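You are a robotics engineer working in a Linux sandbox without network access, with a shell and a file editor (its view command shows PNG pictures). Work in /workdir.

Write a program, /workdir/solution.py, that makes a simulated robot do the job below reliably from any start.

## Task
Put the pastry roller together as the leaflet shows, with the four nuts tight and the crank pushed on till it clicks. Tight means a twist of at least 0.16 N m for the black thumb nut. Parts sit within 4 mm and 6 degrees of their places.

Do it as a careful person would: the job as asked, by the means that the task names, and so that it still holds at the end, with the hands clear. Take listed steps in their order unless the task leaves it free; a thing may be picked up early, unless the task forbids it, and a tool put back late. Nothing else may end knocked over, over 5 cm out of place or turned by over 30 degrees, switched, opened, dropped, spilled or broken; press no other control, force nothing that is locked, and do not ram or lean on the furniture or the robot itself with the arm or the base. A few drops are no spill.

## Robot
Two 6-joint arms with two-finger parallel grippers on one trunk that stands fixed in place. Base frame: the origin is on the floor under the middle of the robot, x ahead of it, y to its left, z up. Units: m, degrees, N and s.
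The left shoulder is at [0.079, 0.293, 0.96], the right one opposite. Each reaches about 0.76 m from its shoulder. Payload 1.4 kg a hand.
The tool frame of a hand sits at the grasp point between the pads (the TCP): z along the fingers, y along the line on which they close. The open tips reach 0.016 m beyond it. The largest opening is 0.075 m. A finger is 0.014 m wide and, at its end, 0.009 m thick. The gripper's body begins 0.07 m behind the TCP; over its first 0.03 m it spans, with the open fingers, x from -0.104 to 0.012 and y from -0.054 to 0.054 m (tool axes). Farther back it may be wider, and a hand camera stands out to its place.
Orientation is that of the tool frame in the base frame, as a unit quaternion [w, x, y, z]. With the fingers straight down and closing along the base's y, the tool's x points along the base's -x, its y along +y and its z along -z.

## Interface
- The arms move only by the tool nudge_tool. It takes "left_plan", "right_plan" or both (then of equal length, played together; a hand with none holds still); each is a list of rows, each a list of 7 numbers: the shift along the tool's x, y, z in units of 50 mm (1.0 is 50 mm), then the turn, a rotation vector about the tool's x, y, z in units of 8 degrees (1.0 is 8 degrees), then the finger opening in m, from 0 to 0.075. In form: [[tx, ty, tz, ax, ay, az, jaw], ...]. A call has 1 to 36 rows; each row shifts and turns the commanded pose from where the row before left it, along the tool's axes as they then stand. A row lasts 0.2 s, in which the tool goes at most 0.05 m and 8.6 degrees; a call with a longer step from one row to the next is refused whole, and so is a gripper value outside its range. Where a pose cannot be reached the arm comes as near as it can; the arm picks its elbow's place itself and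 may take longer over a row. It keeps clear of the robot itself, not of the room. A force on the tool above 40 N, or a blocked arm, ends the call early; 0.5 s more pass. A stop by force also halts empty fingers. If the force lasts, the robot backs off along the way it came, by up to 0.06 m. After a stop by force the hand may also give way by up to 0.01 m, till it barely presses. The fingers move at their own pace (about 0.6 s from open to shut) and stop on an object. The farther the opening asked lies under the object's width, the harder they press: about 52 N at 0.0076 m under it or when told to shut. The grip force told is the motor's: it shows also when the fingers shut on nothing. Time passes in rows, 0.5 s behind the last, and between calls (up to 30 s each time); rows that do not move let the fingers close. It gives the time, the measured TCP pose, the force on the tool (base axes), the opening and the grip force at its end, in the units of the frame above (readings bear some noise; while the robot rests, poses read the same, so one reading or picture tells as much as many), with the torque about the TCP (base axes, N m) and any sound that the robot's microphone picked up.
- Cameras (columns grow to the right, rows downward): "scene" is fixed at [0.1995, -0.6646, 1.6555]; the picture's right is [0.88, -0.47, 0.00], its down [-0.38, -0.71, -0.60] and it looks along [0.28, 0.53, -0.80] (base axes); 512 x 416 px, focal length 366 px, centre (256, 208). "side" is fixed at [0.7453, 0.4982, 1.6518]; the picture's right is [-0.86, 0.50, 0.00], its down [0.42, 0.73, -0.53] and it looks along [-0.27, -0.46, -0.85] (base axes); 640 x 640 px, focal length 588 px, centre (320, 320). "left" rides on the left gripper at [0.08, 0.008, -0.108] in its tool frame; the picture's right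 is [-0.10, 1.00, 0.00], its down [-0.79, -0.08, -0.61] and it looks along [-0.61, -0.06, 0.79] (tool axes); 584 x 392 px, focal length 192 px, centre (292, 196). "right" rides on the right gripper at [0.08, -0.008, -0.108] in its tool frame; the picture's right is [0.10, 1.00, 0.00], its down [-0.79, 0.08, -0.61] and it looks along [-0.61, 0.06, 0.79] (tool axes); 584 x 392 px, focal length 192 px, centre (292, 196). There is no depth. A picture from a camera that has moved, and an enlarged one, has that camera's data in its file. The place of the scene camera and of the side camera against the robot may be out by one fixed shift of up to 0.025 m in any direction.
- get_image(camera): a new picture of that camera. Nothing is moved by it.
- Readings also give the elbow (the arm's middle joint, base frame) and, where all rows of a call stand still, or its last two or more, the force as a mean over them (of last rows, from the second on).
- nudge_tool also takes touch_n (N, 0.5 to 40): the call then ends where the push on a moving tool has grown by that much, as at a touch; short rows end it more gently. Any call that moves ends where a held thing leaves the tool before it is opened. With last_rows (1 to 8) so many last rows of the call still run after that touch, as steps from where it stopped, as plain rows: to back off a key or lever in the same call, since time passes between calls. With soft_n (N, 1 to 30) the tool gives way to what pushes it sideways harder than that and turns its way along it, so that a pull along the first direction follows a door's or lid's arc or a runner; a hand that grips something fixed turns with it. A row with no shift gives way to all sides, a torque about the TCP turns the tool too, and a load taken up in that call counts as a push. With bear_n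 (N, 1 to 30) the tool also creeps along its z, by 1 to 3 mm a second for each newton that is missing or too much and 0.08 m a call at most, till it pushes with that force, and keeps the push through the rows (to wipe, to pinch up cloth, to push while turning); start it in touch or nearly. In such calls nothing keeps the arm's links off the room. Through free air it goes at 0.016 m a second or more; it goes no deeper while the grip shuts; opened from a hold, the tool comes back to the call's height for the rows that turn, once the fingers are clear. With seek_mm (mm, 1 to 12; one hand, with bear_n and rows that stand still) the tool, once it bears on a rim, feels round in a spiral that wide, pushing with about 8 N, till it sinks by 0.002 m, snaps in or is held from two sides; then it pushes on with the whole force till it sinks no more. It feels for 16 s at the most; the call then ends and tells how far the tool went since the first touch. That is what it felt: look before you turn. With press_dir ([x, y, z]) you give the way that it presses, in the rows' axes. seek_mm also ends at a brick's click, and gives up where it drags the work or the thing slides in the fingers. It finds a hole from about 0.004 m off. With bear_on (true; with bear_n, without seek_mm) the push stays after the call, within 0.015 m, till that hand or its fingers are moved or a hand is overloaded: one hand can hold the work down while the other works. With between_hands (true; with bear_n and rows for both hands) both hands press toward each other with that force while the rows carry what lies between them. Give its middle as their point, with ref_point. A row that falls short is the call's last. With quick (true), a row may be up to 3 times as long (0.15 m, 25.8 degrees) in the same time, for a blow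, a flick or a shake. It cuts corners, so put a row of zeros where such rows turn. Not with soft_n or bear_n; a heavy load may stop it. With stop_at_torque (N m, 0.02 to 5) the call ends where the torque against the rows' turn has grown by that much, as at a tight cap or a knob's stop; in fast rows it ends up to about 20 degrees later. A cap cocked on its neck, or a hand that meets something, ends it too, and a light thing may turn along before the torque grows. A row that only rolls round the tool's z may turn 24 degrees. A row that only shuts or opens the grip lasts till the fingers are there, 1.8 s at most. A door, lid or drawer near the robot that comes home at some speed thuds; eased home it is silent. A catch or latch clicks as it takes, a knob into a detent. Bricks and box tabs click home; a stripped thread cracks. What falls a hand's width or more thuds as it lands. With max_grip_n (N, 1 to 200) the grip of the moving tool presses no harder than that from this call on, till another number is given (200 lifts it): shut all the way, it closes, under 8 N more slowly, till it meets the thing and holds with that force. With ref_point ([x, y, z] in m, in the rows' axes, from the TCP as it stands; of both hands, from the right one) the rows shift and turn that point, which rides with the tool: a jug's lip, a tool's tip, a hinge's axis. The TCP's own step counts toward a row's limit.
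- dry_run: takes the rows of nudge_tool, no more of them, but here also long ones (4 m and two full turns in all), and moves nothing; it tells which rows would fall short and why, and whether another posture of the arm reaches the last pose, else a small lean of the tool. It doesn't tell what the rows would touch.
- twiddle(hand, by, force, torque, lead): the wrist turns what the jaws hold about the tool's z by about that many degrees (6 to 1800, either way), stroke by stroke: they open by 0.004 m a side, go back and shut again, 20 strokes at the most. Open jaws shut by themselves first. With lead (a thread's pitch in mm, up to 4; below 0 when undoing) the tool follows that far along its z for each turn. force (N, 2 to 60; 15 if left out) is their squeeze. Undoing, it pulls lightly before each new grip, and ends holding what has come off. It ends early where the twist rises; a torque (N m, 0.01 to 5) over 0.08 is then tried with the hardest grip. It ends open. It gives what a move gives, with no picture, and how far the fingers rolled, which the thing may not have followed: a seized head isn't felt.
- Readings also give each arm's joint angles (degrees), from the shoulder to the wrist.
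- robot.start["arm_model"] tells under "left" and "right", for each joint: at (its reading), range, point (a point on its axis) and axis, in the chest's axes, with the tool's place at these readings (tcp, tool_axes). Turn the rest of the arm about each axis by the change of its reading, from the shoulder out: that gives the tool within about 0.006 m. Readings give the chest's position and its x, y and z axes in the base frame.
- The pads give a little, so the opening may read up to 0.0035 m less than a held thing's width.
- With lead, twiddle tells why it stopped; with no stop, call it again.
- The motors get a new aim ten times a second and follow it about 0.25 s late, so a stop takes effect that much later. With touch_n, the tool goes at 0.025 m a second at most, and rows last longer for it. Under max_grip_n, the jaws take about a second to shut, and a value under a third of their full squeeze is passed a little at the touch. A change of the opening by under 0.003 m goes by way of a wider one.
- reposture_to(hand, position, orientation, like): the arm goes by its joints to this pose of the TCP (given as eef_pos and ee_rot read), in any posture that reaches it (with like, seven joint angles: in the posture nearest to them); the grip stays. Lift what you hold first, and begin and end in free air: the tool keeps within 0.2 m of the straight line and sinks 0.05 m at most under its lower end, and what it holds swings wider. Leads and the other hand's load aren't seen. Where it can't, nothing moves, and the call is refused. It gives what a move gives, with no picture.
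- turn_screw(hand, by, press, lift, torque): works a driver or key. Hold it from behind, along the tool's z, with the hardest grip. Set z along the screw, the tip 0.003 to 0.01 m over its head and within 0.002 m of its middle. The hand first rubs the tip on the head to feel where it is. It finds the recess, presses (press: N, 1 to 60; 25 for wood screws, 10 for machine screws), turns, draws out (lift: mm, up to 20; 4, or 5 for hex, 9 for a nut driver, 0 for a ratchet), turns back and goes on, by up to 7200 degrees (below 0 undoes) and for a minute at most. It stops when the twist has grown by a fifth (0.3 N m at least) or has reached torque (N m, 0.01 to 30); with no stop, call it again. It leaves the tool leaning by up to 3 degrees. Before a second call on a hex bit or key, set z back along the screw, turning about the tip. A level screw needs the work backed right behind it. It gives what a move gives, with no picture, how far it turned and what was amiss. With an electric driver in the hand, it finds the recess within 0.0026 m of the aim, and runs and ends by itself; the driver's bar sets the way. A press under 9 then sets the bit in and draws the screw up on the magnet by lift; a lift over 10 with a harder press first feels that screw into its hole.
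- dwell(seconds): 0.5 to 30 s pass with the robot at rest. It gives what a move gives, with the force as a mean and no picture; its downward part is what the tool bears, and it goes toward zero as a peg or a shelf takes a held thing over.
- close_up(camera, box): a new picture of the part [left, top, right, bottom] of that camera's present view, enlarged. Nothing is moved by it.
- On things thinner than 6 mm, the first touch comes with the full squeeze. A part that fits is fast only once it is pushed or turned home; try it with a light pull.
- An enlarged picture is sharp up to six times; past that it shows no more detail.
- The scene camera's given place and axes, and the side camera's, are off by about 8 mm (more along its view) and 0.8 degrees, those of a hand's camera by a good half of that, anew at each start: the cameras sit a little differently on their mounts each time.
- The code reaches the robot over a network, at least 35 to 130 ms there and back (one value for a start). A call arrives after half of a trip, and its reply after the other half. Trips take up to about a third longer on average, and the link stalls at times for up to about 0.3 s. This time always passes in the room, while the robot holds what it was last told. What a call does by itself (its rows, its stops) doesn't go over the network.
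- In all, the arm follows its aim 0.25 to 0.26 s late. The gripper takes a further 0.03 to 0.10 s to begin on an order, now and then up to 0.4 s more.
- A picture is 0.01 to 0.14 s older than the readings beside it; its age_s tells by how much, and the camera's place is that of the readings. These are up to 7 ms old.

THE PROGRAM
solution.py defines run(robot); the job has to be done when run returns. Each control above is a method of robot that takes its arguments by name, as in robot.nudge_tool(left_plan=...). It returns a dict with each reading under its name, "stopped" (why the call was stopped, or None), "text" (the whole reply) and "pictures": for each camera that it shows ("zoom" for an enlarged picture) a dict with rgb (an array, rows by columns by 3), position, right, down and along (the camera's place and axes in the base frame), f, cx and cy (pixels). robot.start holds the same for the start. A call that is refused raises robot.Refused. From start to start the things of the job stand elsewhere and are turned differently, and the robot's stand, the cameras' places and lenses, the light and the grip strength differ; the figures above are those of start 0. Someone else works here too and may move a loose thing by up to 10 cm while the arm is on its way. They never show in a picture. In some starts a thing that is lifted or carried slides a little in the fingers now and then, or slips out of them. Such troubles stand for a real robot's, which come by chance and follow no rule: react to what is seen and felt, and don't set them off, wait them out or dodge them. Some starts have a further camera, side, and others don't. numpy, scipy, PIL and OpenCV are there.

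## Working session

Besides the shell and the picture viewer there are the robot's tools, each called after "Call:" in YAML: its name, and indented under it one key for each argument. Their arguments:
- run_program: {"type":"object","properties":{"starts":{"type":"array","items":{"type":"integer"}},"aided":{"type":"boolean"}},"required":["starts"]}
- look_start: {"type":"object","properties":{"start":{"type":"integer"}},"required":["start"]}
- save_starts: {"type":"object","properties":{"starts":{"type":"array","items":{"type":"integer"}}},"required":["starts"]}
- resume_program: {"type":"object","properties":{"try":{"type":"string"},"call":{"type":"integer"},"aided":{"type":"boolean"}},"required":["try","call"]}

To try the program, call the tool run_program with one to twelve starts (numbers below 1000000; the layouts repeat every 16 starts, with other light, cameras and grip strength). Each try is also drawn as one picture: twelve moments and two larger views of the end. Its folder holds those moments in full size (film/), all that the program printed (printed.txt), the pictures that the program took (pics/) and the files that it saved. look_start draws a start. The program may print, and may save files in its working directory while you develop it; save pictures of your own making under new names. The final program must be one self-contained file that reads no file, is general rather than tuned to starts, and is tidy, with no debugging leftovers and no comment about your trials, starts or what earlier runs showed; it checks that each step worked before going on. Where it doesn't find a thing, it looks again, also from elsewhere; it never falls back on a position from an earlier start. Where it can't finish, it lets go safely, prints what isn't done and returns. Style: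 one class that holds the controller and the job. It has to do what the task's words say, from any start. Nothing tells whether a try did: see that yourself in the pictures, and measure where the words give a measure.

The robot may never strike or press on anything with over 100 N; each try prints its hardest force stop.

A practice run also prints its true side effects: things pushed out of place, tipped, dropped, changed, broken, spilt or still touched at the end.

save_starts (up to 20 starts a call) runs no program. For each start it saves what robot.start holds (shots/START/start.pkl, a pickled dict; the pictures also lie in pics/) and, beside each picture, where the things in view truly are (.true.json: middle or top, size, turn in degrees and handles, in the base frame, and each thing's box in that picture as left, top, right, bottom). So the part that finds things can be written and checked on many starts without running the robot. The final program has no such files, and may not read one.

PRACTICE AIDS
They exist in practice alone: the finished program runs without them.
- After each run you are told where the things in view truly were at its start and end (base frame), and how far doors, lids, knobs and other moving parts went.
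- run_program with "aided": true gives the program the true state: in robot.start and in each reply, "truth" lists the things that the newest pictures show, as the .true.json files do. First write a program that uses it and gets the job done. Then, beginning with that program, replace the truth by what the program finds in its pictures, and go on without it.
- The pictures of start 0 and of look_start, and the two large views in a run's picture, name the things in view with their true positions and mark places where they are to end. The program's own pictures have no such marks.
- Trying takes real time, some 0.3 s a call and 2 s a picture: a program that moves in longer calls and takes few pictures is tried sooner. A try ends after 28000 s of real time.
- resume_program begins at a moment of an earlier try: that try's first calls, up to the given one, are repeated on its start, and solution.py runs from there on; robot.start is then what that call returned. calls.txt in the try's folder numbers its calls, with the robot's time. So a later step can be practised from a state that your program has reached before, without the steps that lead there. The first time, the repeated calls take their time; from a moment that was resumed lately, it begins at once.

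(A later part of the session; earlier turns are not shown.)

Call:
run_program:
  starts: [28,19]

```text
start 28: the program ran to its end; ended at 556 s after 320 calls; force stops 0; side effects: pr nut3 on the floor; pr base is still touched; picture: runs/023_start28/film.png
truly, at the start (base frame, m): pastry roller base middle [0.314, -0.067, 0.812], turned 80.0 degrees; riser block middle [0.341, 0.169, 0.764], turned 53.0 degrees; riser block middle [0.235, 0.353, 0.764], turned -105.0 degrees; lower bearing middle [0.34, 0.235, 0.754], turned -90.0 degrees; lower bearing middle [0.206, 0.097, 0.75], turned -121.0 degrees; middle bearing middle [0.246, 0.163, 0.764], turned 73.0 degrees; middle bearing middle [0.308, 0.493, 0.76], turned -109.0 degrees; bearing cap middle [0.454, 0.384, 0.754], turned -89.0 degrees; bearing cap middle [0.541, -0.02, 0.75], turned 15.0 degrees; long drive roller middle [0.236, -0.367, 0.767], turned 180.0 degrees; short top roller middle [0.311, -0.358, 0.767], turned 180.0 degrees; feed table middle [0.508, -0.275, 0.789], turned 3.0 degrees; flour pan middle [0.39, -0.305, 0.757], turned -90.0 degrees; black thumb nut middle [0.435, 0.337, 0.753], turned -102.0 degrees; black thumb nut middle [0.282, 0.292, 0.753], turned -168.0 degrees; black thumb nut middle [0.224, 0.423, 0.749], turned 77.0 degrees
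truly, at the end (base frame, m): pastry roller base middle [0.314, -0.067, 0.812], turned 80.0 degrees; riser block middle [0.325, 0.001, 0.776], turned 80.0 degrees; riser block middle [0.302, -0.136, 0.776], turned -99.0 degrees; lower bearing middle [0.326, 0.001, 0.806], turned -100.0 degrees; lower bearing middle [0.301, -0.136, 0.806], turned -100.0 degrees; middle bearing middle [0.288, 0.202, 0.764], turned 82.0 degrees; middle bearing middle [0.326, 0.002, 0.836], turned -100.0 degrees; bearing cap middle [0.327, 0.001, 0.866], turned -99.0 degrees; bearing cap middle [0.303, -0.136, 0.864], turned 80.0 degrees; long drive roller middle [0.313, -0.067, 0.816], turned -10.0 degrees; short top roller middle [0.314, -0.073, 0.855], turned -5.0 degrees; feed table middle [0.508, -0.275, 0.789], turned 3.0 degrees; flour pan middle [0.39, -0.305, 0.757], turned -90.0 degrees; black thumb nut middle [0.435, 0.337, 0.753], turned -102.0 degrees; black thumb nut middle [0.282, 0.292, 0.753], turned -168.0 degrees; black thumb nut middle [0.224, 0.423, 0.749], turned 77.0 degrees
cpu 94.342515902

start 19: the program ran to its end; ended at 372 s after 230 calls; force stops 0; side effects: none; picture: runs/023_start19/film.png
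truly, at the start (base frame, m): pastry roller base middle [0.352, -0.164, 0.812], turned -93.0 degrees; riser block middle [0.397, 0.264, 0.764], turned 96.0 degrees; riser block middle [0.387, 0.063, 0.764], turned -94.0 degrees; lower bearing middle [0.349, 0.167, 0.754], turned 174.0 degrees; lower bearing middle [0.507, 0.365, 0.75], turned 137.0 degrees; middle bearing middle [0.597, -0.067, 0.76], turned -24.0 degrees; middle bearing middle [0.414, 0.167, 0.764], turned 99.0 degrees; bearing cap middle [0.493, 0.12, 0.754], turned 160.0 degrees; bearing cap middle [0.548, -0.218, 0.75], turned 175.0 degrees; long drive roller middle [0.286, -0.467, 0.767], turned 180.0 degrees; short top roller middle [0.361, -0.458, 0.767], turned 180.0 degrees; feed table middle [0.554, -0.425, 0.789], turned 2.0 degrees; flour pan middle [0.44, -0.405, 0.757], turned -90.0 degrees; black thumb nut middle [0.488, 0.261, 0.753], turned -9.0 degrees; black thumb nut middle [0.266, 0.201, 0.753], turned 145.0 degrees; black thumb nut middle [0.625, 0.1, 0.749], turned 77.0 degrees
truly, at the end (base frame, m): pastry roller base middle [0.352, -0.164, 0.812], turned -93.0 degrees; riser block middle [0.397, 0.264, 0.764], turned 96.0 degrees; riser block middle [0.347, -0.219, 0.776], turned -93.0 degrees; lower bearing middle [0.349, 0.167, 0.754], turned 174.0 degrees; lower bearing middle [0.558, 0.332, 0.75], turned 133.0 degrees; middle bearing middle [0.349, -0.234, 0.846], turned -93.0 degrees; middle bearing middle [0.431, 0.51, 0.751], turned -75.0 degrees; bearing cap middle [0.493, 0.12, 0.754], turned 160.0 degrees; bearing cap middle [0.348, -0.234, 0.879], turned -93.0 degrees; long drive roller middle [0.353, -0.16, 0.802], turned -154.0 degrees; short top roller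 middle [0.353, -0.15, 0.841], turned -119.0 degrees; feed table middle [0.554, -0.425, 0.789], turned 2.0 degrees; flour pan middle [0.44, -0.405, 0.757], turned -90.0 degrees; black thumb nut middle [0.488, 0.261, 0.753], turned -9.0 degrees; black thumb nut middle [0.266, 0.201, 0.753], turned 145.0 degrees; black thumb nut middle [0.625, 0.1, 0.749], turned 77.0 degrees
Traceback (most recent call last):
  File "solution.py", line 1716, in run
    st=LEAFLET[10]; arm=a.fetch(st); above,local=a.hover_over(arm,st); base=a.align(arm,above,1*MM,EZ); a.dump('nut.pkl',above=above,local=local); log('DUMP nut')
                        ~~~~~~~^^^^
  File "solution.py", line 1512, in fetch
    plan = self.approach(things, self.places_of(seat))
  File "solution.py", line 1475, in approach
    raise Setback(f"no grasp for the {things[0].kind} is within reach")
<run_path>.Setback: no grasp for the nut is within reach

cpu 72.693982075
```

```bash
cd /workdir; for s in 28 19; do grep -E "PICK|SEATED|PRESS|STOP|NOTE|FAIL|DUMP (nut|10)|SETB|NUT" runs/023_start$s/log.txt | cut -c1-420 | awk '!/PICK|SEATED/ || /cap|nut/'; done
```

```text
[88 159] PRESS left
[107 197] sight middle bearing pic 107 merit 0.09 score 0.10 share 0.54 moved [ 2.6  1.4 -0.6 -0.7  0.2  3.7] FAILED
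[151 261] sight middle bearing pic 151 merit 0.08 score 0.08 share 0.79 moved [ 0.8 10.6 -1.1 -0.7 -0.   2.2] FAILED
[166 290] sight middle bearing pic 166 merit 0.07 score 0.07 share 0.69 moved [-1.4 -5.3 -0.8 -0.8  0.5  3.8] FAILED
[223 391] sight middle bearing pic 223 merit 0.10 score 0.13 share 1.00 moved [-9.2  2.7 -1.6 -0.4  0.2 -4.5] FAILED
[223 391] SETBACK the middle bearing is not where it was
[226 394] sight middle bearing pic 226 merit 0.10 score 0.14 share 1.00 moved [-10.    3.   -1.5  -0.    0.6  -3.9] FAILED
[226 394] SETBACK the middle bearing is not where it was
[229 398] sight middle bearing pic 229 merit 0.11 score 0.15 share 1.00 moved [-6.  -7.5 -1.5 -0.5  0.  -3.2] FAILED
[229 398] SETBACK the middle bearing is not where it was
[251 443] PICK cap left cost 9.4 skew 0 gap 42 tool [ 446.1  391.5  775.2 -178.6  179.1] grip [ 0.   0.  30.5]
[275 468] SEATED cap [-0.2 -0.2 -0.8 -0.4  0.   0. ] drop 14 merits [0.76 0.59 0.54]
[278 474] PICK cap left cost 10.0 skew 0 gap 42 tool [531.7  20.1 764.5 105.3 158.1] grip [ 0.  31.4 23.8]
[293 492] SEATED cap [ 0.4  0.1 -1.6  0.2 -0.2 -0.2] drop 11 merits [0.72 0.54 0.27]
[293 492] DUMP 10
[296 500] PICK nut left cost 2.4 skew 0 gap 48 tool [457.1 237.3 767.1 149.8 179.8] grip [-0.  0. 23.]
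[311 516] DUMP nut
[311 516] NUT nut at [-0.1  0.2 16.3  0.3  0.7  0.1] F [2.0, -2.2, 0.2] T [0.01, -0.03, 0.01]
[312 517] NUT nut at [-0.1  0.3  6.4  0.2  0.2 -0.3] F [-0.3, 0.4, 0.5] T [0.02, 0.03, 0.03]
[313 541]    STOPPED twiddle the grip shut on nothing
[313 541]    NOTE heard thud, thud
[313 541] NUT nut at [ -0.5  -5.8  -3.1  -0.3  -0.1 -20. ] F [-0.3, 0.3, 0.3] T [-0.01, 0.02, 0.01] t: 541.0 left_eef_pos: [0.2957, -0.0046, 0.9042] left_ee_rot: [-0.014, -0.26, 0.965, -0.035] left_contact_force: [-0.3, 0.3, 0.3] left_mean force: [0.33, 0.0, 0.36] left_torque: [-0.01, 0.02, 0.01] left_finger_gap: 0.0005 left_grasp_force: 0.1 left_joint angles: [44.5, 26.1, 0.0, 90.2, 61.0, 86.6, 7
[314 543]    STOPPED twiddle the jaws are shut, and hold nothing
[314 543] NUT nut at [ -0.5  -5.8  -3.1  -0.3  -0.1 -20. ] F [0.4, -0.5, 0.3] T [0.0, 0.05, 0.01] t: 543.2 left_eef_pos: [0.2956, -0.0046, 0.9042] left_ee_rot: [-0.014, -0.26, 0.965, -0.035] left_contact_force: [0.4, -0.5, 0.3] left_mean force: [0.12, -0.09, 0.2] left_torque: [0.0, 0.05, 0.01] left_finger_gap: 0.0005 left_grasp_force: 0.0 left_joint angles: [44.5, 26.1, 0.0, 90.2, 61.0, 86.6, 74
[315 545]    STOPPED twiddle the jaws are shut, and hold nothing
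[315 545] NUT nut at [ -0.5  -5.8  -3.1  -0.3  -0.1 -20. ] F [0.9, -0.1, 0.0] T [0.0, 0.0, 0.02] t: 545.3 left_eef_pos: [0.2956, -0.0046, 0.9042] left_ee_rot: [-0.014, -0.26, 0.965, -0.035] left_contact_force: [0.9, -0.1, 0.0] left_mean force: [0.18, -0.19, 0.04] left_torque: [0.0, 0.0, 0.02] left_finger_gap: 0.0005 left_grasp_force: 0.0 left_joint angles: [44.5, 26.1, 0.0, 90.2, 61.0, 86.6, 74
[316 548]    STOPPED twiddle the jaws are shut, and hold nothing
[316 548] NUT nut at [ -0.5  -5.8  -3.1  -0.3  -0.1 -20. ] F [0.1, 0.0, 0.1] T [0.0, 0.01, 0.0] t: 547.5 left_eef_pos: [0.2956, -0.0045, 0.9042] left_ee_rot: [-0.014, -0.26, 0.965, -0.035] left_contact_force: [0.1, 0.0, 0.1] left_mean force: [0.27, -0.22, 0.5] left_torque: [0.0, 0.01, 0.0] left_finger_gap: 0.0005 left_grasp_force: 0.0 left_joint angles: [44.5, 26.1, 0.0, 90.2, 61.0, 86.6, 74.8
[317 550]    STOPPED twiddle the jaws are shut, and hold nothing
[317 550] NUT nut at [ -0.5  -5.8  -3.1  -0.3  -0.1 -20. ] F [0.3, 0.1, 0.3] T [0.01, -0.01, -0.04] t: 549.7 left_eef_pos: [0.2956, -0.0045, 0.9042] left_ee_rot: [-0.014, -0.26, 0.965, -0.035] left_contact_force: [0.3, 0.1, 0.3] left_mean force: [-0.01, 0.02, 0.45] left_torque: [0.01, -0.01, -0.04] left_finger_gap: 0.0005 left_grasp_force: 0.1 left_joint angles: [44.5, 26.1, 0.0, 90.2, 61.0, 86.6,
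[318 552]    STOPPED twiddle the jaws are shut, and hold nothing
[318 552] NUT nut at [ -0.5  -5.8  -3.1  -0.3  -0.1 -20. ] F [0.4, 0.7, 0.5] T [0.03, 0.01, 0.01] t: 551.8 left_eef_pos: [0.2956, -0.0045, 0.9042] left_ee_rot: [-0.014, -0.26, 0.965, -0.035] left_contact_force: [0.4, 0.7, 0.5] left_mean force: [0.21, -0.18, 0.5] left_torque: [0.03, 0.01, 0.01] left_finger_gap: 0.0005 left_grasp_force: 0.0 left_joint angles: [44.5, 26.1, 0.0, 90.2, 61.0, 86.6, 74
[319 554]    STOPPED twiddle the jaws are shut, and hold nothing
[319 554] NUT nut at [ -0.5  -5.8  -3.1  -0.3  -0.1 -20. ] F [-0.3, -0.8, 0.7] T [0.04, 0.04, 0.03] t: 554.0 left_eef_pos: [0.2956, -0.0045, 0.9042] left_ee_rot: [-0.014, -0.26, 0.965, -0.035] left_contact_force: [-0.3, -0.8, 0.7] left_mean force: [0.22, -0.22, 0.38] left_torque: [0.04, 0.04, 0.03] left_finger_gap: 0.0005 left_grasp_force: 0.0 left_joint angles: [44.5, 26.1, 0.0, 90.2, 61.0, 86.6,
[320 556]    STOPPED twiddle the jaws are shut, and hold nothing
[320 556] NUT nut at [ -0.1  -5.3  -3.5  -0.2  -0.1 -20. ] F [-0.6, 0.0, 0.1] T [0.0, 0.0, 0.0] t: 556.1 left_eef_pos: [0.2956, -0.0045, 0.9042] left_ee_rot: [-0.014, -0.26, 0.965, -0.035] left_contact_force: [-0.6, 0.0, 0.1] left_mean force: [0.24, 0.05, 0.27] left_torque: [0.0, 0.0, 0.0] left_finger_gap: 0.0005 left_grasp_force: 0.1 left_joint angles: [44.5, 26.1, 0.0, 90.3, 61.0, 86.6, 74.8
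[72 129]    STOPPED nudge_tool stopped in row 15 (right hand): the held thing left the tool; the commanded pose is now the measured one
[72 129]    NOTE heard thud
[72 129] SETBACK there is no clear way for the arm
[75 135] sight riser pic 75 merit 0.03 score 0.05 share 1.00 moved [-11.4   2.8 -36.6  -0.2  -0.3   2.2] FAILED
[75 135] SETBACK the riser is not where it was
[78 137] sight riser pic 78 merit 0.03 score 0.04 share 1.00 moved [-13.2   4.  -36.7  -0.2  -0.3   2.3] FAILED
[78 137] SETBACK the riser is not where it was
[81 140] sight riser pic 81 merit 0.03 score 0.05 share 1.00 moved [-11.9   5.  -36.6  -0.2   0.2   2.1] FAILED
[81 140] SETBACK the riser is not where it was
[84 143] sight riser pic 84 merit 0.03 score 0.04 share 1.00 moved [-13.    6.7 -36.6  -0.2   0.2   2.4] FAILED
[84 143] SETBACK the riser is not where it was
[87 146] sight riser pic 87 merit 0.05 score 0.07 share 1.00 moved [-14.9  -0.7 -36.9  -0.2  -1.4   0.7] FAILED
[87 146] SETBACK the riser is not where it was
[90 152] sight lower bearing pic 90 merit 0.89 score 0.89 share 0.13 moved [ 1.8 -2.2  0.4  0.  -0.1 -0.8] FAILED
[90 152] SETBACK the lower bearing is not where it was
[93 154] sight lower bearing pic 93 merit 0.62 score 0.95 share 0.11 moved [ 1.3 -2.3  0.4 -0.3 -0.   0.1] FAILED
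[93 154] SETBACK the lower bearing is not where it was
[96 157] sight lower bearing pic 96 merit 0.58 score 0.89 share 0.15 moved [ 1.1 -4.   0.3  0.1 -0.4 -0.5] FAILED
[96 157] SETBACK the lower bearing is not where it was
[100 170] sight lower bearing pic 100 merit 0.06 score 0.09 share 1.00 moved [10.6  0.6  0.1 -0.1  0.1  2.6] FAILED
[100 170] SETBACK the lower bearing is not where it was
[103 173] sight lower bearing pic 103 merit 0.00 score 0.00 share 1.00 moved [-0.  0. -0. -0.  0.  0.] FAILED
[103 173] SETBACK the lower bearing is not where it was
[106 175] sight lower bearing pic 106 merit 0.00 score 0.00 share 1.00 moved [ 0. -0. -0. -0.  0.  0.] FAILED
[106 175] SETBACK the lower bearing is not where it was
[124 200] SETBACK the long roller is not on the base
[127 210] sight long roller pic 127 merit 0.28 score 0.31 share 0.83 moved [ -5.9  13.6 -55.4   0.    0.5  -0.5] FAILED
[127 210] SETBACK the long roller is not where it was
[130 212] sight long roller pic 130 merit 0.29 score 0.31 share 0.80 moved [ -1.5  13.2 -55.7  -0.    3.2   0.1] FAILED
[130 212] SETBACK the long roller is not where it was
[153 247] PRESS right
[165 265] base left pic 165 score 0.39 share 0.57 innov [-1.2  2.2  1.5  0.1  0.1  0.3] -> [ 344.73 -160.12  741.02  -93.38] FAILED
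[165 265] SETBACK the base is not where it was
[169 275] sight middle bearing pic 169 merit 0.15 score 0.23 share 0.62 moved [   9.9   -2.8 -158.9    0.8   -3.3   -5.5] FAILED
[169 275] SETBACK the middle bearing is not where it was
[172 278] sight middle bearing pic 172 merit 0.14 score 0.21 share 0.64 moved [   6.6   -0.  -159.4    1.8   -1.6   -5.3] FAILED
[172 278] SETBACK the middle bearing is not where it was
[193 307] PICK cap right cost 4.4 skew 0 gap 42 tool [ 541.8 -215.   765.3   84.8  179.1] grip [-0.  -0.  24.5]
[208 325] SEATED cap [ 0.1  0.4 13.   0.2 -0.  -0. ] drop 13 merits [0.54 0.8  0.81]
[215 337] PRESS right
[216 337] SEATED cap [-0.  -0.1 13.4  0.8  6.2  0.1] drop 13 merits [0.26 0.64 0.65]
[217 339]    NOTE heard thud
[220 349] sight cap pic 220 merit 0.58 score 0.90 share 0.00 moved [-1.   0.2  1.4  0.   0.  -0.2] FAILED
[220 349] SETBACK the cap is not where it was
[223 352] sight cap pic 223 merit 0.46 score 0.71 share 0.00 moved [-1.3 -0.1  1.4  0.   0.1 -0.3] FAILED
[223 352] SETBACK the cap is not where it was
[226 354] sight cap pic 226 merit 0.58 score 0.89 share 0.00 moved [-1.4 -0.2  1.4  0.   0.  -0.5] FAILED
[226 354] SETBACK the cap is not where it was
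[226 354] DUMP 10
```

```bash
cd /workdir && wc -l src/*.py dev/wrap.py dev/r5.py && cat src/a_geo.py src/b_shape.py
```

```text
  198 src/a_geo.py
  331 src/b_shape.py
  248 src/c_vis.py
  498 src/d_ctl.py
  133 src/e_plan.py
  206 src/f_act.py
   90 dev/wrap.py
   20 dev/r5.py
 1724 total
"""Puts the pastry roller together.

Every part is a small edge model that is fitted to the hand cameras' pictures.  The machine's
base doubles as the target on which the arms calibrate themselves.  Poses are 4 x 4 matrices in
metres, angles are in degrees, and the drawings of the parts are in millimetres.
"""
from types import SimpleNamespace as Record

import cv2
import numpy as np
from scipy.spatial import ConvexHull
from scipy.spatial.transform import Rotation

MM = 1e-3
X, Y, Z = range(3)
EX, EY, EZ = AXES = np.eye(3)
SIDE = {"left": 1, "right": -1}
norm = np.linalg.norm


# ------------------------------------------------------------------------------------ geometry

def unit(v):
    return v / (norm(v, axis=-1, keepdims=True) + 1e-12)


def shift(x=0.0, y=0.0, z=0.0):
    offset = np.stack(np.broadcast_arrays(x, y, z), -1)
    pose = np.tile(np.eye(4), offset.shape[:-1] + (1, 1))
    pose[..., :3, 3] = offset
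    return pose


def turn(axis, degrees):
    angle = np.radians(degrees)
    pose = np.tile(np.eye(4), np.shape(angle) + (1, 1))
    i, j = (axis + 1) % 3, (axis + 2) % 3
    pose[..., i, i] = pose[..., j, j] = np.cos(angle)
    pose[..., j, i], pose[..., i, j] = np.sin(angle), -np.sin(angle)
    return pose


def inv(pose):
    return np.linalg.inv(pose)


def origin(pose):
    return pose[..., :3, 3]


def act(pose, points):
    return points @ np.swapaxes(pose[..., :3, :3], -1, -2) + pose[..., None, :3, 3]


def twist(x):
    """The pose that belongs to a shift and a rotation vector in degrees."""
    x = np.asarray(x, float)
    pose = shift(x[..., 0], x[..., 1], x[..., 2])
    spin = Rotation.from_rotvec(x[..., 3:].reshape(-1, 3), degrees=True)
    pose[..., :3, :3] = spin.as_matrix().reshape(x.shape[:-1] + (3, 3))
    return pose


def untwist(pose):
    spin = Rotation.from_matrix(pose[..., :3, :3].reshape(-1, 3, 3)).as_rotvec(degrees=True)
    return np.concatenate([origin(pose), spin.reshape(pose.shape[:-2] + (3,))], -1)


def apart(a, b):
    """The distance and the angle between two poses."""
    x = untwist(inv(a) @ b)
    return norm(x[..., :3], axis=-1), norm(x[..., 3:], axis=-1)


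def miss(a, b, way=np.zeros(3)):
    """One measure (m) for the gap between two poses; it counts little along the given way."""
    gap, way = origin(a - b), unit(way)
    return np.hypot(norm(gap - 0.7 * way * (gap @ way)), 0.03 * np.radians(apart(a, b)[1]))


def between(a, b, fractions):
    return a @ twist(np.outer(fractions, untwist(inv(a) @ b)))


def heading(pose):
    return np.degrees(np.arctan2(pose[..., 1, 0], pose[..., 0, 0]))


def around(pose, radius):
    """The square area (x0, x1, y0, y1) around a pose."""
    return (origin(pose)[:2, None] + [-radius, radius]).ravel()


def grid(*axes):
    return [a.ravel() for a in np.meshgrid(*axes, indexing="ij")]


def spread(shifts, turns, pose=np.eye(4), pivot=np.zeros(3)):
    """The covariance of a pose in its own axes, from deviations (mm, degrees) in outer axes."""
    back = np.kron(np.eye(2), pose[:3, :3].T)
    back[:3, 3:] = np.radians(np.cross(pivot, pose[:3, :3]).T)
    return back @ np.diag(np.r_[np.ones(3) * shifts * MM, np.ones(3) * turns] ** 2) @ back.T


def ramp(value, none, full):
    return np.clip((value - none) / (full - none), 0, 1)


# ---------------------------------------------------------------------------------- kinematics

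SHOULDER = {hand: np.array([0.06, 0.3 * side, 0.96]) for hand, side in SIDE.items()}
HIP, UPPER_ARM, FOREARM, WRIST, ELBOW_BEND = 0.02, 0.264, 0.2522, 0.074, 13.76
FLANGE_TO_TCP = shift(0.044, 0, 0.1663)
JOINT_LOW = np.array([-115, -80, 24, -87, -87, -118])
JOINT_HIGH = np.array([115, 116, 170, 87, 87, 118])
JOINT_FRICTION = np.array([0.17, 0.5, 0.38, 0.22, 0.22, 0.2])


def link_pitches(q):
    return np.cumsum(q[..., 1:4], -1) - [0, ELBOW_BEND, 0]


def forward(hand, q):
    """The tool's pose, the elbow and the wrist for the joint angles q."""
    swing = shift(*SHOULDER[hand]) @ turn(Z, q[..., 0]) @ shift(HIP)
    links = swing[..., None, :, :] @ turn(Y, link_pitches(q))
    lengths = np.array([[UPPER_ARM], [FOREARM], [WRIST]])
    joints = origin(swing)[..., None, :] + np.cumsum(links[..., :3, 2] * lengths, -2)
    flange = links[..., 2, :, :] @ turn(X, q[..., 4]) @ turn(Z, q[..., 5])
    flange[..., :3, 3] = joints[..., 2, :]
    return flange @ FLANGE_TO_TCP, joints[..., 0, :], joints[..., 1, :]


def to_polar(q):
    """Joint angles as swing, the wrist's radius and height, pitch and the last two joints."""
    pitch = link_pitches(q)
    radius = np.sin(np.radians(pitch[..., :2])) @ [UPPER_ARM, FOREARM]
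    height = np.cos(np.radians(pitch[..., :2])) @ [UPPER_ARM, FOREARM]
    return np.stack([q[..., 0], radius, height, pitch[..., 2], q[..., 4], q[..., 5]], -1)


def from_polar(p):
    swing, radius, height, pitch, lean, roll = np.moveaxis(p, -1, 0)
    fold = (radius ** 2 + height ** 2 - UPPER_ARM ** 2 - FOREARM ** 2) / (2 * UPPER_ARM * FOREARM)
    fold = np.arccos(np.clip(fold, -1, 1))
    shoulder = np.degrees(np.arctan2(radius, height)
                          - np.arctan2(FOREARM * np.sin(fold), UPPER_ARM + FOREARM * np.cos(fold)))
    elbow = np.degrees(fold) + ELBOW_BEND
    return np.stack([swing, shoulder, elbow, pitch - shoulder - elbow, lean, roll], -1)


def backward(hand, pose):
    """The joint angles for a pose of the tool; beyond the joints' limits if it is out of reach."""
    flange = pose @ inv(FLANGE_TO_TCP)
    x, y, z = np.moveaxis(origin(flange) - SHOULDER[hand], -1, 0)
    swing = np.degrees(np.arctan2(y, x))
    m = turn(Z, -swing) @ flange
    pitch = np.arctan2(m[..., 0, 2], m[..., 2, 2]) % (2 * np.pi)
    lean = np.arcsin(np.clip(-m[..., 1, 2], -1, 1))
    roll = np.arctan2(m[..., 1, 0], m[..., 1, 1])
    return from_polar(np.stack([swing, np.hypot(x, y) - HIP - WRIST * np.sin(pitch),
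                                z - WRIST * np.cos(pitch), *np.degrees([pitch, lean, roll])], -1))


def slack(q):
    """How far the tightest joint is from its limit."""
    return np.minimum(q - JOINT_LOW, JOINT_HIGH - q).min(-1)


def hanging(yaw, pitch=0.0, roll=0.0):
    """A tool that points down, then leans away from its camera's side by the pitch."""
    return turn(Z, yaw) @ turn(Y, 180 - np.asarray(pitch)) @ turn(X, roll)


# An arm's errors: joint offsets, sag of three links, place of its foot, place of its tool.
ARM_ERRORS = np.r_[0.7, 1.0, 1.5, 2.5, 1.7, 2.2, 0.4, 0.4, 0.4,
                   7 * MM, 4 * MM, 4 * MM, 0.6, 0.8, 0.5, 3 * MM, 3 * MM, 3 * MM, 0.4, 0.4, 0.4]


def joint_errors(q, errors):
    sag = errors[..., 6:9] * np.sin(np.radians(link_pitches(q)))
    return errors[..., :6] + sag @ np.eye(6)[1:4]


def foot_error(hand, errors):
    return shift(*SHOULDER[hand]) @ twist(errors[..., 9:15]) @ shift(*-SHOULDER[hand])


def true_pose(hand, q, errors):
    tool = forward(hand, q + joint_errors(q, errors))[0]
    return foot_error(hand, errors) @ tool @ twist(errors[..., 15:])


def true_joints(hand, pose, errors):
    q = backward(hand, inv(foot_error(hand, errors)) @ pose @ inv(twist(errors[15:])))
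    return q - joint_errors(q - errors[:6], errors)


# -------------------------------------------------------------------------------------- shapes
# A shape has edges (point, tangent, the normals of two faces, radius of a rod's outline),
# convex solids, and spots of paint (point, normal, colour).

GREEN, GOLD, WHITE, RED, BLACK, STEEL, RIDGED, TIN = range(8)


def piece(edges=(), solids=(), paint=()):
    return Record(edges=list(edges), solids=list(solids), paint=list(paint))


def join(*pieces):
    return piece(*(sum((getattr(p, key) for p in pieces), []) for key in vars(piece())))


def lines(points, face=EZ, other=None, radius=0.0, step=2.5):
    points, edges = np.array(points, float), []
        count = max(1, round(norm(b - a) / step))
        edges += [np.r_[a + (b - a) * (k + 0.5) / count, unit(b - a), face,
                        face if other is None else other, radius] for k in range(count)]
    return piece(edges)


def rectangle(x0, x1, y0, y1, z, step=2.5):
    return lines([(x0, y0, z), (x1, y0, z), (x1, y1, z), (x0, y1, z), (x0, y0, z)], step=step)


def spokes(axis, count):
    angle = np.arange(count)[:, None] * 2 * np.pi / count
    return np.roll(np.abs(axis), 1) * np.cos(angle) + np.roll(np.abs(axis), 2) * np.sin(angle)


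def ring(centre, face, radius, rim=False):
    return piece([np.r_[centre + radius * d, np.cross(face, d), face, d if rim else face, 0]
                  for d in spokes(face, max(12, round(2.2 * radius)))])


def spots(points, normal, colour):
    return piece(paint=[np.r_[p, normal, colour] for p in points])


def box(low, high, colour=None, step=2.5):
    """A box; its edges are left out if the step is None."""
    ends = np.array([low, high], float)
    pieces = [piece(solids=[np.stack(grid(*ends.T), 1)])]
    for axis in range(3):
        u, v = (axis + 1) % 3, (axis + 2) % 3
        for i, j in zip(*grid((0, 1), (0, 1))) if step else ():
            edge = ends.copy()
            edge[:, u], edge[:, v] = ends[i, u], ends[j, v]
            pieces.append(lines(edge, AXES[u] * (2 * i - 1), AXES[v] * (2 * j - 1), step=step))
        for i in (0, 1) if colour is not None else ():
            where = [[i] if k == axis else (0.15, 0.38, 0.62, 0.85) if extent > 50 else (0.2, 0.8)
                     for k, extent in enumerate(ends[1] - ends[0])]
            pieces.append(spots(ends[0] + np.stack(grid(*where), 1) * (ends[1] - ends[0]),
                                AXES[axis] * (2 * i - 1), colour))
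    return join(*pieces)


def rod(a, b, radius, colour=None, ends=(True, True), step=2.5):
    a, b = np.array(a, float), np.array(b, float)
    axis = unit(b - a)
    around = spokes(axis, 10)
    pieces = [piece(solids=[np.r_[a + radius * around, b + radius * around]])]
    pieces += [lines([a, b], np.zeros(3), radius=r, step=step) for r in (radius, -radius) if step]
    for end, face, drawn in zip((a, b), (-axis, axis), ends):
        if drawn:
            pieces.append(ring(end, face, radius, rim=True))
        if drawn and colour is not None:
            pieces.append(spots(end + 0.7 * radius * around, face, colour))
    if colour is not None:
        pieces += [spots([a + (b - a) * k + radius * d for k in (0.3, 0.7)], d, colour)
                   for d in around]
    return join(*pieces)


def shape(*pieces, rounded=False, **facts):
    whole = join(*pieces)
    edges, paint = np.reshape(whole.edges, (-1, 13)), np.reshape(whole.paint, (-1, 7))
    edges[:, [0, 1, 2, 12]] *= MM
    paint[:, :3] *= MM
    solids = [np.array(corners, float) * MM for corners in whole.solids]
    planes = [np.resize(np.unique(ConvexHull(corners).equations.round(6), axis=0), (12, 4))
              for corners in solids]
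    return Record(edges=edges, paint=paint, solids=solids, planes=np.reshape(planes, (-1, 12, 4)),
                  corners=np.concatenate(solids or [edges[:, :3]]),
                  skin=skin(solids, 7 * MM) if solids else None, rounded=rounded, **facts)


def combined(bodies):
    """The edges and solids of several bodies, each in its pose, as one body."""
    edges = [np.c_[act(pose, body.edges[:, :3]),
                   (body.edges[:, 3:12].reshape(-1, 3) @ pose[:3, :3].T).reshape(-1, 9),
                   body.edges[:, 12]] for body, pose in bodies]
    return Record(edges=np.concatenate(edges), rounded=False,
                  planes=np.concatenate([body.planes @ inv(pose) for body, pose in bodies]))


def skin(solids, step):
    """Points all over the surface of some solids."""
    points = []
    for corners in solids:
        for a, b, c in corners[ConvexHull(corners).simplices]:
            count = int(np.ceil(max(norm(a - b), norm(b - c), norm(c - a)) / step))
            u, v = grid(*[np.linspace(0, 1, count + 1)] * 2)
            points.append((a + np.outer(u, b - a) + np.outer(v, c - a))[u + v < 1.001])
    points = np.concatenate(points)
    first = np.unique(np.round(points / step), axis=0, return_index=True)[1]
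    return np.concatenate([points[first], *solids])


STUDS = [(x, y) for x in (70, -70) for y in (28, -28)]
PLATE_TOP, STUD_TOP = 15, 145
FRAMES = {"pan": (45.2, 110.8), "feed table": (-109.2, -46.3)}


def base_shape():
    pieces = [box((-94.6, -114.8, 2), (94.6, 114.8, PLATE_TOP), step=5),
              spots(zip(*grid((-85, -30, 30, 65), (-102, -20, 20, 102), [PLATE_TOP])), EZ, GREEN)]
    for x, y in STUDS:
        pieces += [rod((x, y, PLATE_TOP), (x, y, STUD_TOP - 1), 3.95, ends=(False, False), step=7),
                   ring(np.array([x, y, STUD_TOP]), EZ, 3)]
    for y0, y1 in FRAMES.values():
        pieces += [rectangle(-58.6, 58.6, y0, y1, 19.8, step=7),
                   rectangle(-56.1, 56.1, y0 + 2.5, y1 - 2.5, 19.8, step=7)]
    arrow = [(-3.5, -105.3), (3.5, -105.3), (3.5, -78.1), (9.4, -78.1), (0, -54.2), (-9.4, -78.1),
             (-3.5, -78.1), (-3.5, -105.3)]
    pieces += [lines([(78.2 + x, y, 16) for x, y in arrow]),
               spots([(78.2, y, 16) for y in range(-98, -62, 5)], EZ, GOLD)]
    return shape(*pieces, anchor=(0, 0, PLATE_TOP, GREEN), period=360, grain=8)


def block_shape(height, colour, grooves):
    pieces = [box((-11, -40, 0), (11, 40, height), colour)]
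    for z, face in ((0, -EZ), (height, EZ)):
        pieces += [ring(np.array([0, y, z]), face, 5) for y in (28, -28)]
        if z in grooves:
            pieces[0].edges = [e for e in pieces[0].edges if abs(e[1]) > 6.6 or e[2] != z]
            pieces += [lines([(-11, y, z), (11, y, z)], face) for y in (6.6, -6.6)]
            pieces += [lines([(11 * side, 6.6 * np.cos(a), z - 6.6 * np.sin(a) * face[2])
                              for a in np.linspace(0, np.pi, 7)], EX * side, face)
                       for side in (1, -1)]
    return shape(*pieces, anchor=(0, 14, height / 2, colour), period=180, grain=4)


def roller_shape(end):
    return shape(rod((-56, 0, 0), (56, 0, 0), 19.4, STEEL),
                 rod((56, 0, 0), (end, 0, 0), 6, ends=(False, True), step=1.2),
                 rod((-84, 0, 0), (-56, 0, 0), 6, ends=(False, False)),
                 rod((-95, 0, 0), (-84, 0, 0), 20.8, WHITE),
                 anchor=(-89.5, 0, 0, RIDGED), period=360, grain=5)


def nut_shape():
    return shape(rod((0, 0, 4), (0, 0, 18), 13.8, BLACK),
                 rod((0, 0, 0), (0, 0, 4), 9.2, ends=(True, False)),
                 ring(18 * EZ, EZ, 4.5), ring(0 * EZ, -EZ, 4.5),
                 anchor=(0, 0, 11, BLACK), period=0, grain=3)


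def crank_shape():
    return shape(rod((0, 0, 0), (20, 0, 0), 12.8, STEEL), ring(0 * EX, -EX, 6.3),
                 box((14, 11, -8), (20, 58, 8)),
                 rod((30, 50, 0), (58, 50, 0), 11, BLACK, ends=(False, False), step=1.5),
                 rod((20, 50, 0), (65, 50, 0), 8, ends=(False, True), step=None),
                 anchor=(44, 50, 0, BLACK), period=360, grain=4)


def pan_shape():
    walls = [((-54, -27, 0), (54, -24, 25.5)), ((-54, 24, 0), (54, 27, 25.5)),
             ((-54, -27, 0), (-51, 27, 25.5)), ((51, -27, 0), (54, 27, 25.5))]
    outside = box((-53.8, -26.8, 0.5), (53.8, 26.8, 25), GOLD)
    rim = np.array([(-51, -24, 25), (51, -24, 25), (51, 24, 25), (-51, 24, 25), (-51, -24, 25)])
    return shape(piece(outside.edges, paint=outside.paint),
                 *[lines([a, b], EZ, np.cross(EZ, unit(b - a))) for a, b in zip(rim, rim[1:])],
                 *[box(low, high, step=None) for low, high in walls],
                 rounded=True, anchor=(0, 0, 13, GOLD), period=180, grain=5)


def feed_table_shape():
    return shape(box((-54, -27, 0), (-51, 27, 94), step=4), box((51, -27, 0), (54, 27, 94), step=4),
                 box((-51, -27, 76), (51, 27, 79), STEEL, step=4),
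                 anchor=(0, 0, 79, STEEL), period=180, grain=6)


TRAY, TRAY_RIM, TRAY_FLOOR = np.array([168.5, 134.5, 0]), 13.5, 4


def tray_shape():
    quarter, angle = grid(np.arange(4), (0.01, 30, 60, 89.99))
    outs = turn(Z, 90 * quarter + angle)[:, :3, 0]
    middles, pieces = np.sign(outs) * (TRAY - 18), []
    for k in range(len(outs)):
        middle, out = middles[[k - 1, k]], outs[[k - 1, k]]
        rim, inner, foot = middle + 18 * out + TRAY_RIM * EZ, middle + 15 * out, middle + 14 * out
        face = unit(out.sum(0))
        pieces += [lines(rim, EZ, face, step=8), lines(inner + TRAY_RIM * EZ, EZ, -face, step=8),
                   lines(foot, face, -EZ, step=8), spots(middle + TRAY_FLOOR * EZ, EZ, TIN),
                   piece(solids=[np.r_[rim, foot, inner + TRAY_RIM * EZ, foot - 3 * out]])]
    return shape(*pieces, rounded=True)


SHAPES = {"base": base_shape(), "tray": tray_shape(),
          "cradle": shape(*[box((x - 7, -15, -21), (x + 7, 15, 4), step=None) for x in (68, -68)]),
          "riser": block_shape(40, GREEN, ()),
          "lower bearing": block_shape(20, GOLD, (20,)),
          "middle bearing": block_shape(40, WHITE, (0, 40)),
          "cap": block_shape(20, RED, (0,)),
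          "long roller": roller_shape(100), "short roller": roller_shape(82),
          "nut": nut_shape(), "pan": pan_shape(), "feed table": feed_table_shape(),
          "crank": crank_shape()}
BLOCKS = ("riser", "lower bearing", "middle bearing", "cap")


def rests(kind):
    """The ways in which a part can lie on the table, each with the turns that set it upright."""
    if "roller" in kind:
        return [(shift(z=25 * MM), 0)]
    if kind == "crank":
        return [(shift(z=13 * MM) @ turn(X, angle), 0) for angle in (-5, 185)]
    ways = [(np.eye(4), 0), (turn(X, 90), 1), (turn(X, 180), 2), (turn(Y, 90), 2)]
    if kind in ("riser", "middle bearing"):
        del ways[2]
    if kind == "nut":
        del ways[3]
    return [(shift(z=-act(way, SHAPES[kind].corners)[:, 2].min()) @ way, turns) for way, turns in ways]


# The outline of a finger as the hand's camera sees it; y counts from the pad.
FINGER_OUTLINE = [(7, 21.6, -44.4), (7, 17.7, -35), (7, 13.3, -24.5), (7, 8.3, -12.5),
                  (7, 7.2, -8.9), (7, 5.6, 0.2), (7, 4.2, 8.3), (7, 2.6, 16.8), (7, 0.1, 16),
                  (-3.9, 0.3, 17.6), (-7.5, 0.2, 13.1), (-11.5, 0.2, 8.6), (-17.1, 0.2, 2.7),
                  (-23.8, 0.6, -5.2), (-30.7, 1.2, -12.2), (-38.7, 1.7, -21.4), (-43.9, 2.1, -26.9)]
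# Its sections: z, the x of its back, its thickness.
FINGER_SECTIONS = [(16, -7, 9), (-14, -37, 9.5), (-60, -104, 27)]
FINGER = shape(*[piece(solids=[[(x, y, z) for z, back, thick in FINGER_SECTIONS[k:k + 2]
                                for x in (7, back) for y in (0, thick)]]) for k in (0, 1)])
PALM = shape(box((-104, -54, -100), (12, 54, -60), step=None),
             rod((-44, 0, -260), (-44, 0, -100), 42, ends=(False, False), step=None),
             box((64, -26, -140), (104, 26, -94), step=None),
             box((0, -15, -150), (64, 15, -112), step=None))
PALM_SKIN = np.r_[skin(PALM.solids, 18 * MM),
                  np.stack(grid(np.linspace(-104, 12, 18), np.linspace(-54, 54, 17), [-59]), 1) * MM]


def finger_poses(gap):
    return [np.diag([1, side, 1, 1]) @ shift(y=gap / 2) for side in (1, -1)]


def hand_skin(gap):
    shut = np.r_[PALM_SKIN, FINGER.skin, FINGER.skin * [1, -1, 1]]
    sides = np.repeat([0, 0.5, -0.5], [len(PALM_SKIN), len(FINGER.skin), len(FINGER.skin)])
    return shut + np.multiply.outer(gap, np.outer(sides, EY))


def fingers_shape(gap):
    return shape(*[lines((np.array(FINGER_OUTLINE) + [0, gap / MM / 2, 0]) * [1, side, 1],
                         np.array([0.6, 0, -0.8]), step=1.5) for side in (1, -1)])


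# ------------------------------------------------------------------------------ holds and seats

PAD = 9 * MM                                 # from the TCP to the middle of the finger tips


def block_grips(height):
    return [(X, 22, grid([0], (0, 14, -14, 28, -28), height - np.array([12, 8, 4.5, 1, -1.5]))),
            (Z, height, grid([0], (15, -15, 31, -31), [height / 2]))]


# How a part can be held: its axis along which the fingers close, its width there, and where.
GRIPS = {"riser": block_grips(40), "middle bearing": block_grips(40),
         "lower bearing": block_grips(20), "cap": block_grips(20),
         "long roller": [(Y, 38.8, grid((-3, 12, -18), [0], [0]))],
         "short roller": [(Y, 38.8, grid((-3, 12, -18), [0], [0]))],
         "nut": [(Y, 27.6, grid([0], [0], (8, 11.5, 14)))],
         "pan": [(Y, 54, grid((0, 20, -20), [0], (10, 16))),
                 (Y, 3, grid((0, 20, -20), (25.5, -25.5), [16]))],
         "feed table": [(Y, 54, grid((0, 20, -20), [0], [77])), (X, 3, grid((52.5, -52.5), [0], [91]))],
         "crank": [(X, 6, grid([17], (25, 28), (3, -3))), (Y, 22, grid([44], [50], (2, -2)))]}


def holds(kind, lying):
    """The tool's poses in a part's frame that hold it from above if it lies in one of the given
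    poses, with their widths and costs."""
    poses, widths, costs = [], [], []
    for axis, width, points in GRIPS[kind]:
        points = np.stack(points, 1) * MM
        index, flip, pitch = grid(np.arange(len(points)), (0, 180), np.arange(0, 360, 7.5))
        frame = (turn(Z, 90), np.eye(4), turn(X, 90))[axis]
        poses.append(shift(*points[index].T) @ frame @ turn(Z, flip) @ turn(Y, pitch) @ shift(z=-PAD))
        widths.append(np.full(len(index), width * MM))
        shallow = ramp(points[index, 2] - SHAPES[kind].corners[:, 2].max(), -4.5 * MM, 1.5 * MM)
        costs.append(norm((points[index] - SHAPES[kind].skin.mean(0))[:, :2], axis=1) / 0.015
                     + 6 * shallow)
    poses, widths, costs = map(np.concatenate, (poses, widths, costs))
    tools = lying[:, None] @ poses
    usable = ((tools[..., 2, 2] < -0.55) & (np.abs(tools[..., 2, 1]) < 0.3)).any(0)
    if "roller" in kind:
        usable &= poses[:, 2, 2] < 0
    return Record(poses=poses[usable], widths=widths[usable], costs=costs[usable])


def spins(kind):
    """The turns of a round part in its own frame that leave it as it is."""
    if "roller" in kind:
        return turn(X, np.arange(0, 360, 7.5))
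    return turn(Z, np.arange(0, 360, 15) if kind == "nut" else [0])


def seat(kind, x, y, z):
    """A part's place on the base (mm): all its poses there, its way in, and how far it may sink."""
    poses, drop, way_in = spins(kind), 0, (STUD_TOP + (18 if "roller" in kind else 8) - z) * EZ
    if kind in BLOCKS:
        poses, drop = turn(Z, [0, 180]), min(32, 134 - z)
    elif kind in ("pan", "feed table"):
        poses, way_in = turn(Z, [0, 180]), 20 * EZ
    elif kind == "crank":
        poses, way_in = turn(X, np.arange(-180, 1, 7.5)), 28 * EX
    pose = shift(x * MM, y * MM, z * MM)
    return Record(kind=kind, pose=pose, poses=pose @ poses, way_in=way_in * MM, drop=drop * MM)


LEAFLET = [*[seat(kind, x, 0, z) for kind, z in (("riser", 15), ("lower bearing", 55)) for x in (70, -70)],
           seat("long roller", 0, 0, 75), *[seat("middle bearing", x, 0, 75) for x in (70, -70)],
           seat("short roller", 0, 0, 115), *[seat("cap", x, 0, 115) for x in (70, -70)],
           *[seat("nut", x, y, 135) for x, y in STUDS],
           seat("pan", 0, 78, 15), seat("feed table", 0, -77.7, 15), seat("crank", 84, 0, 75)]
```

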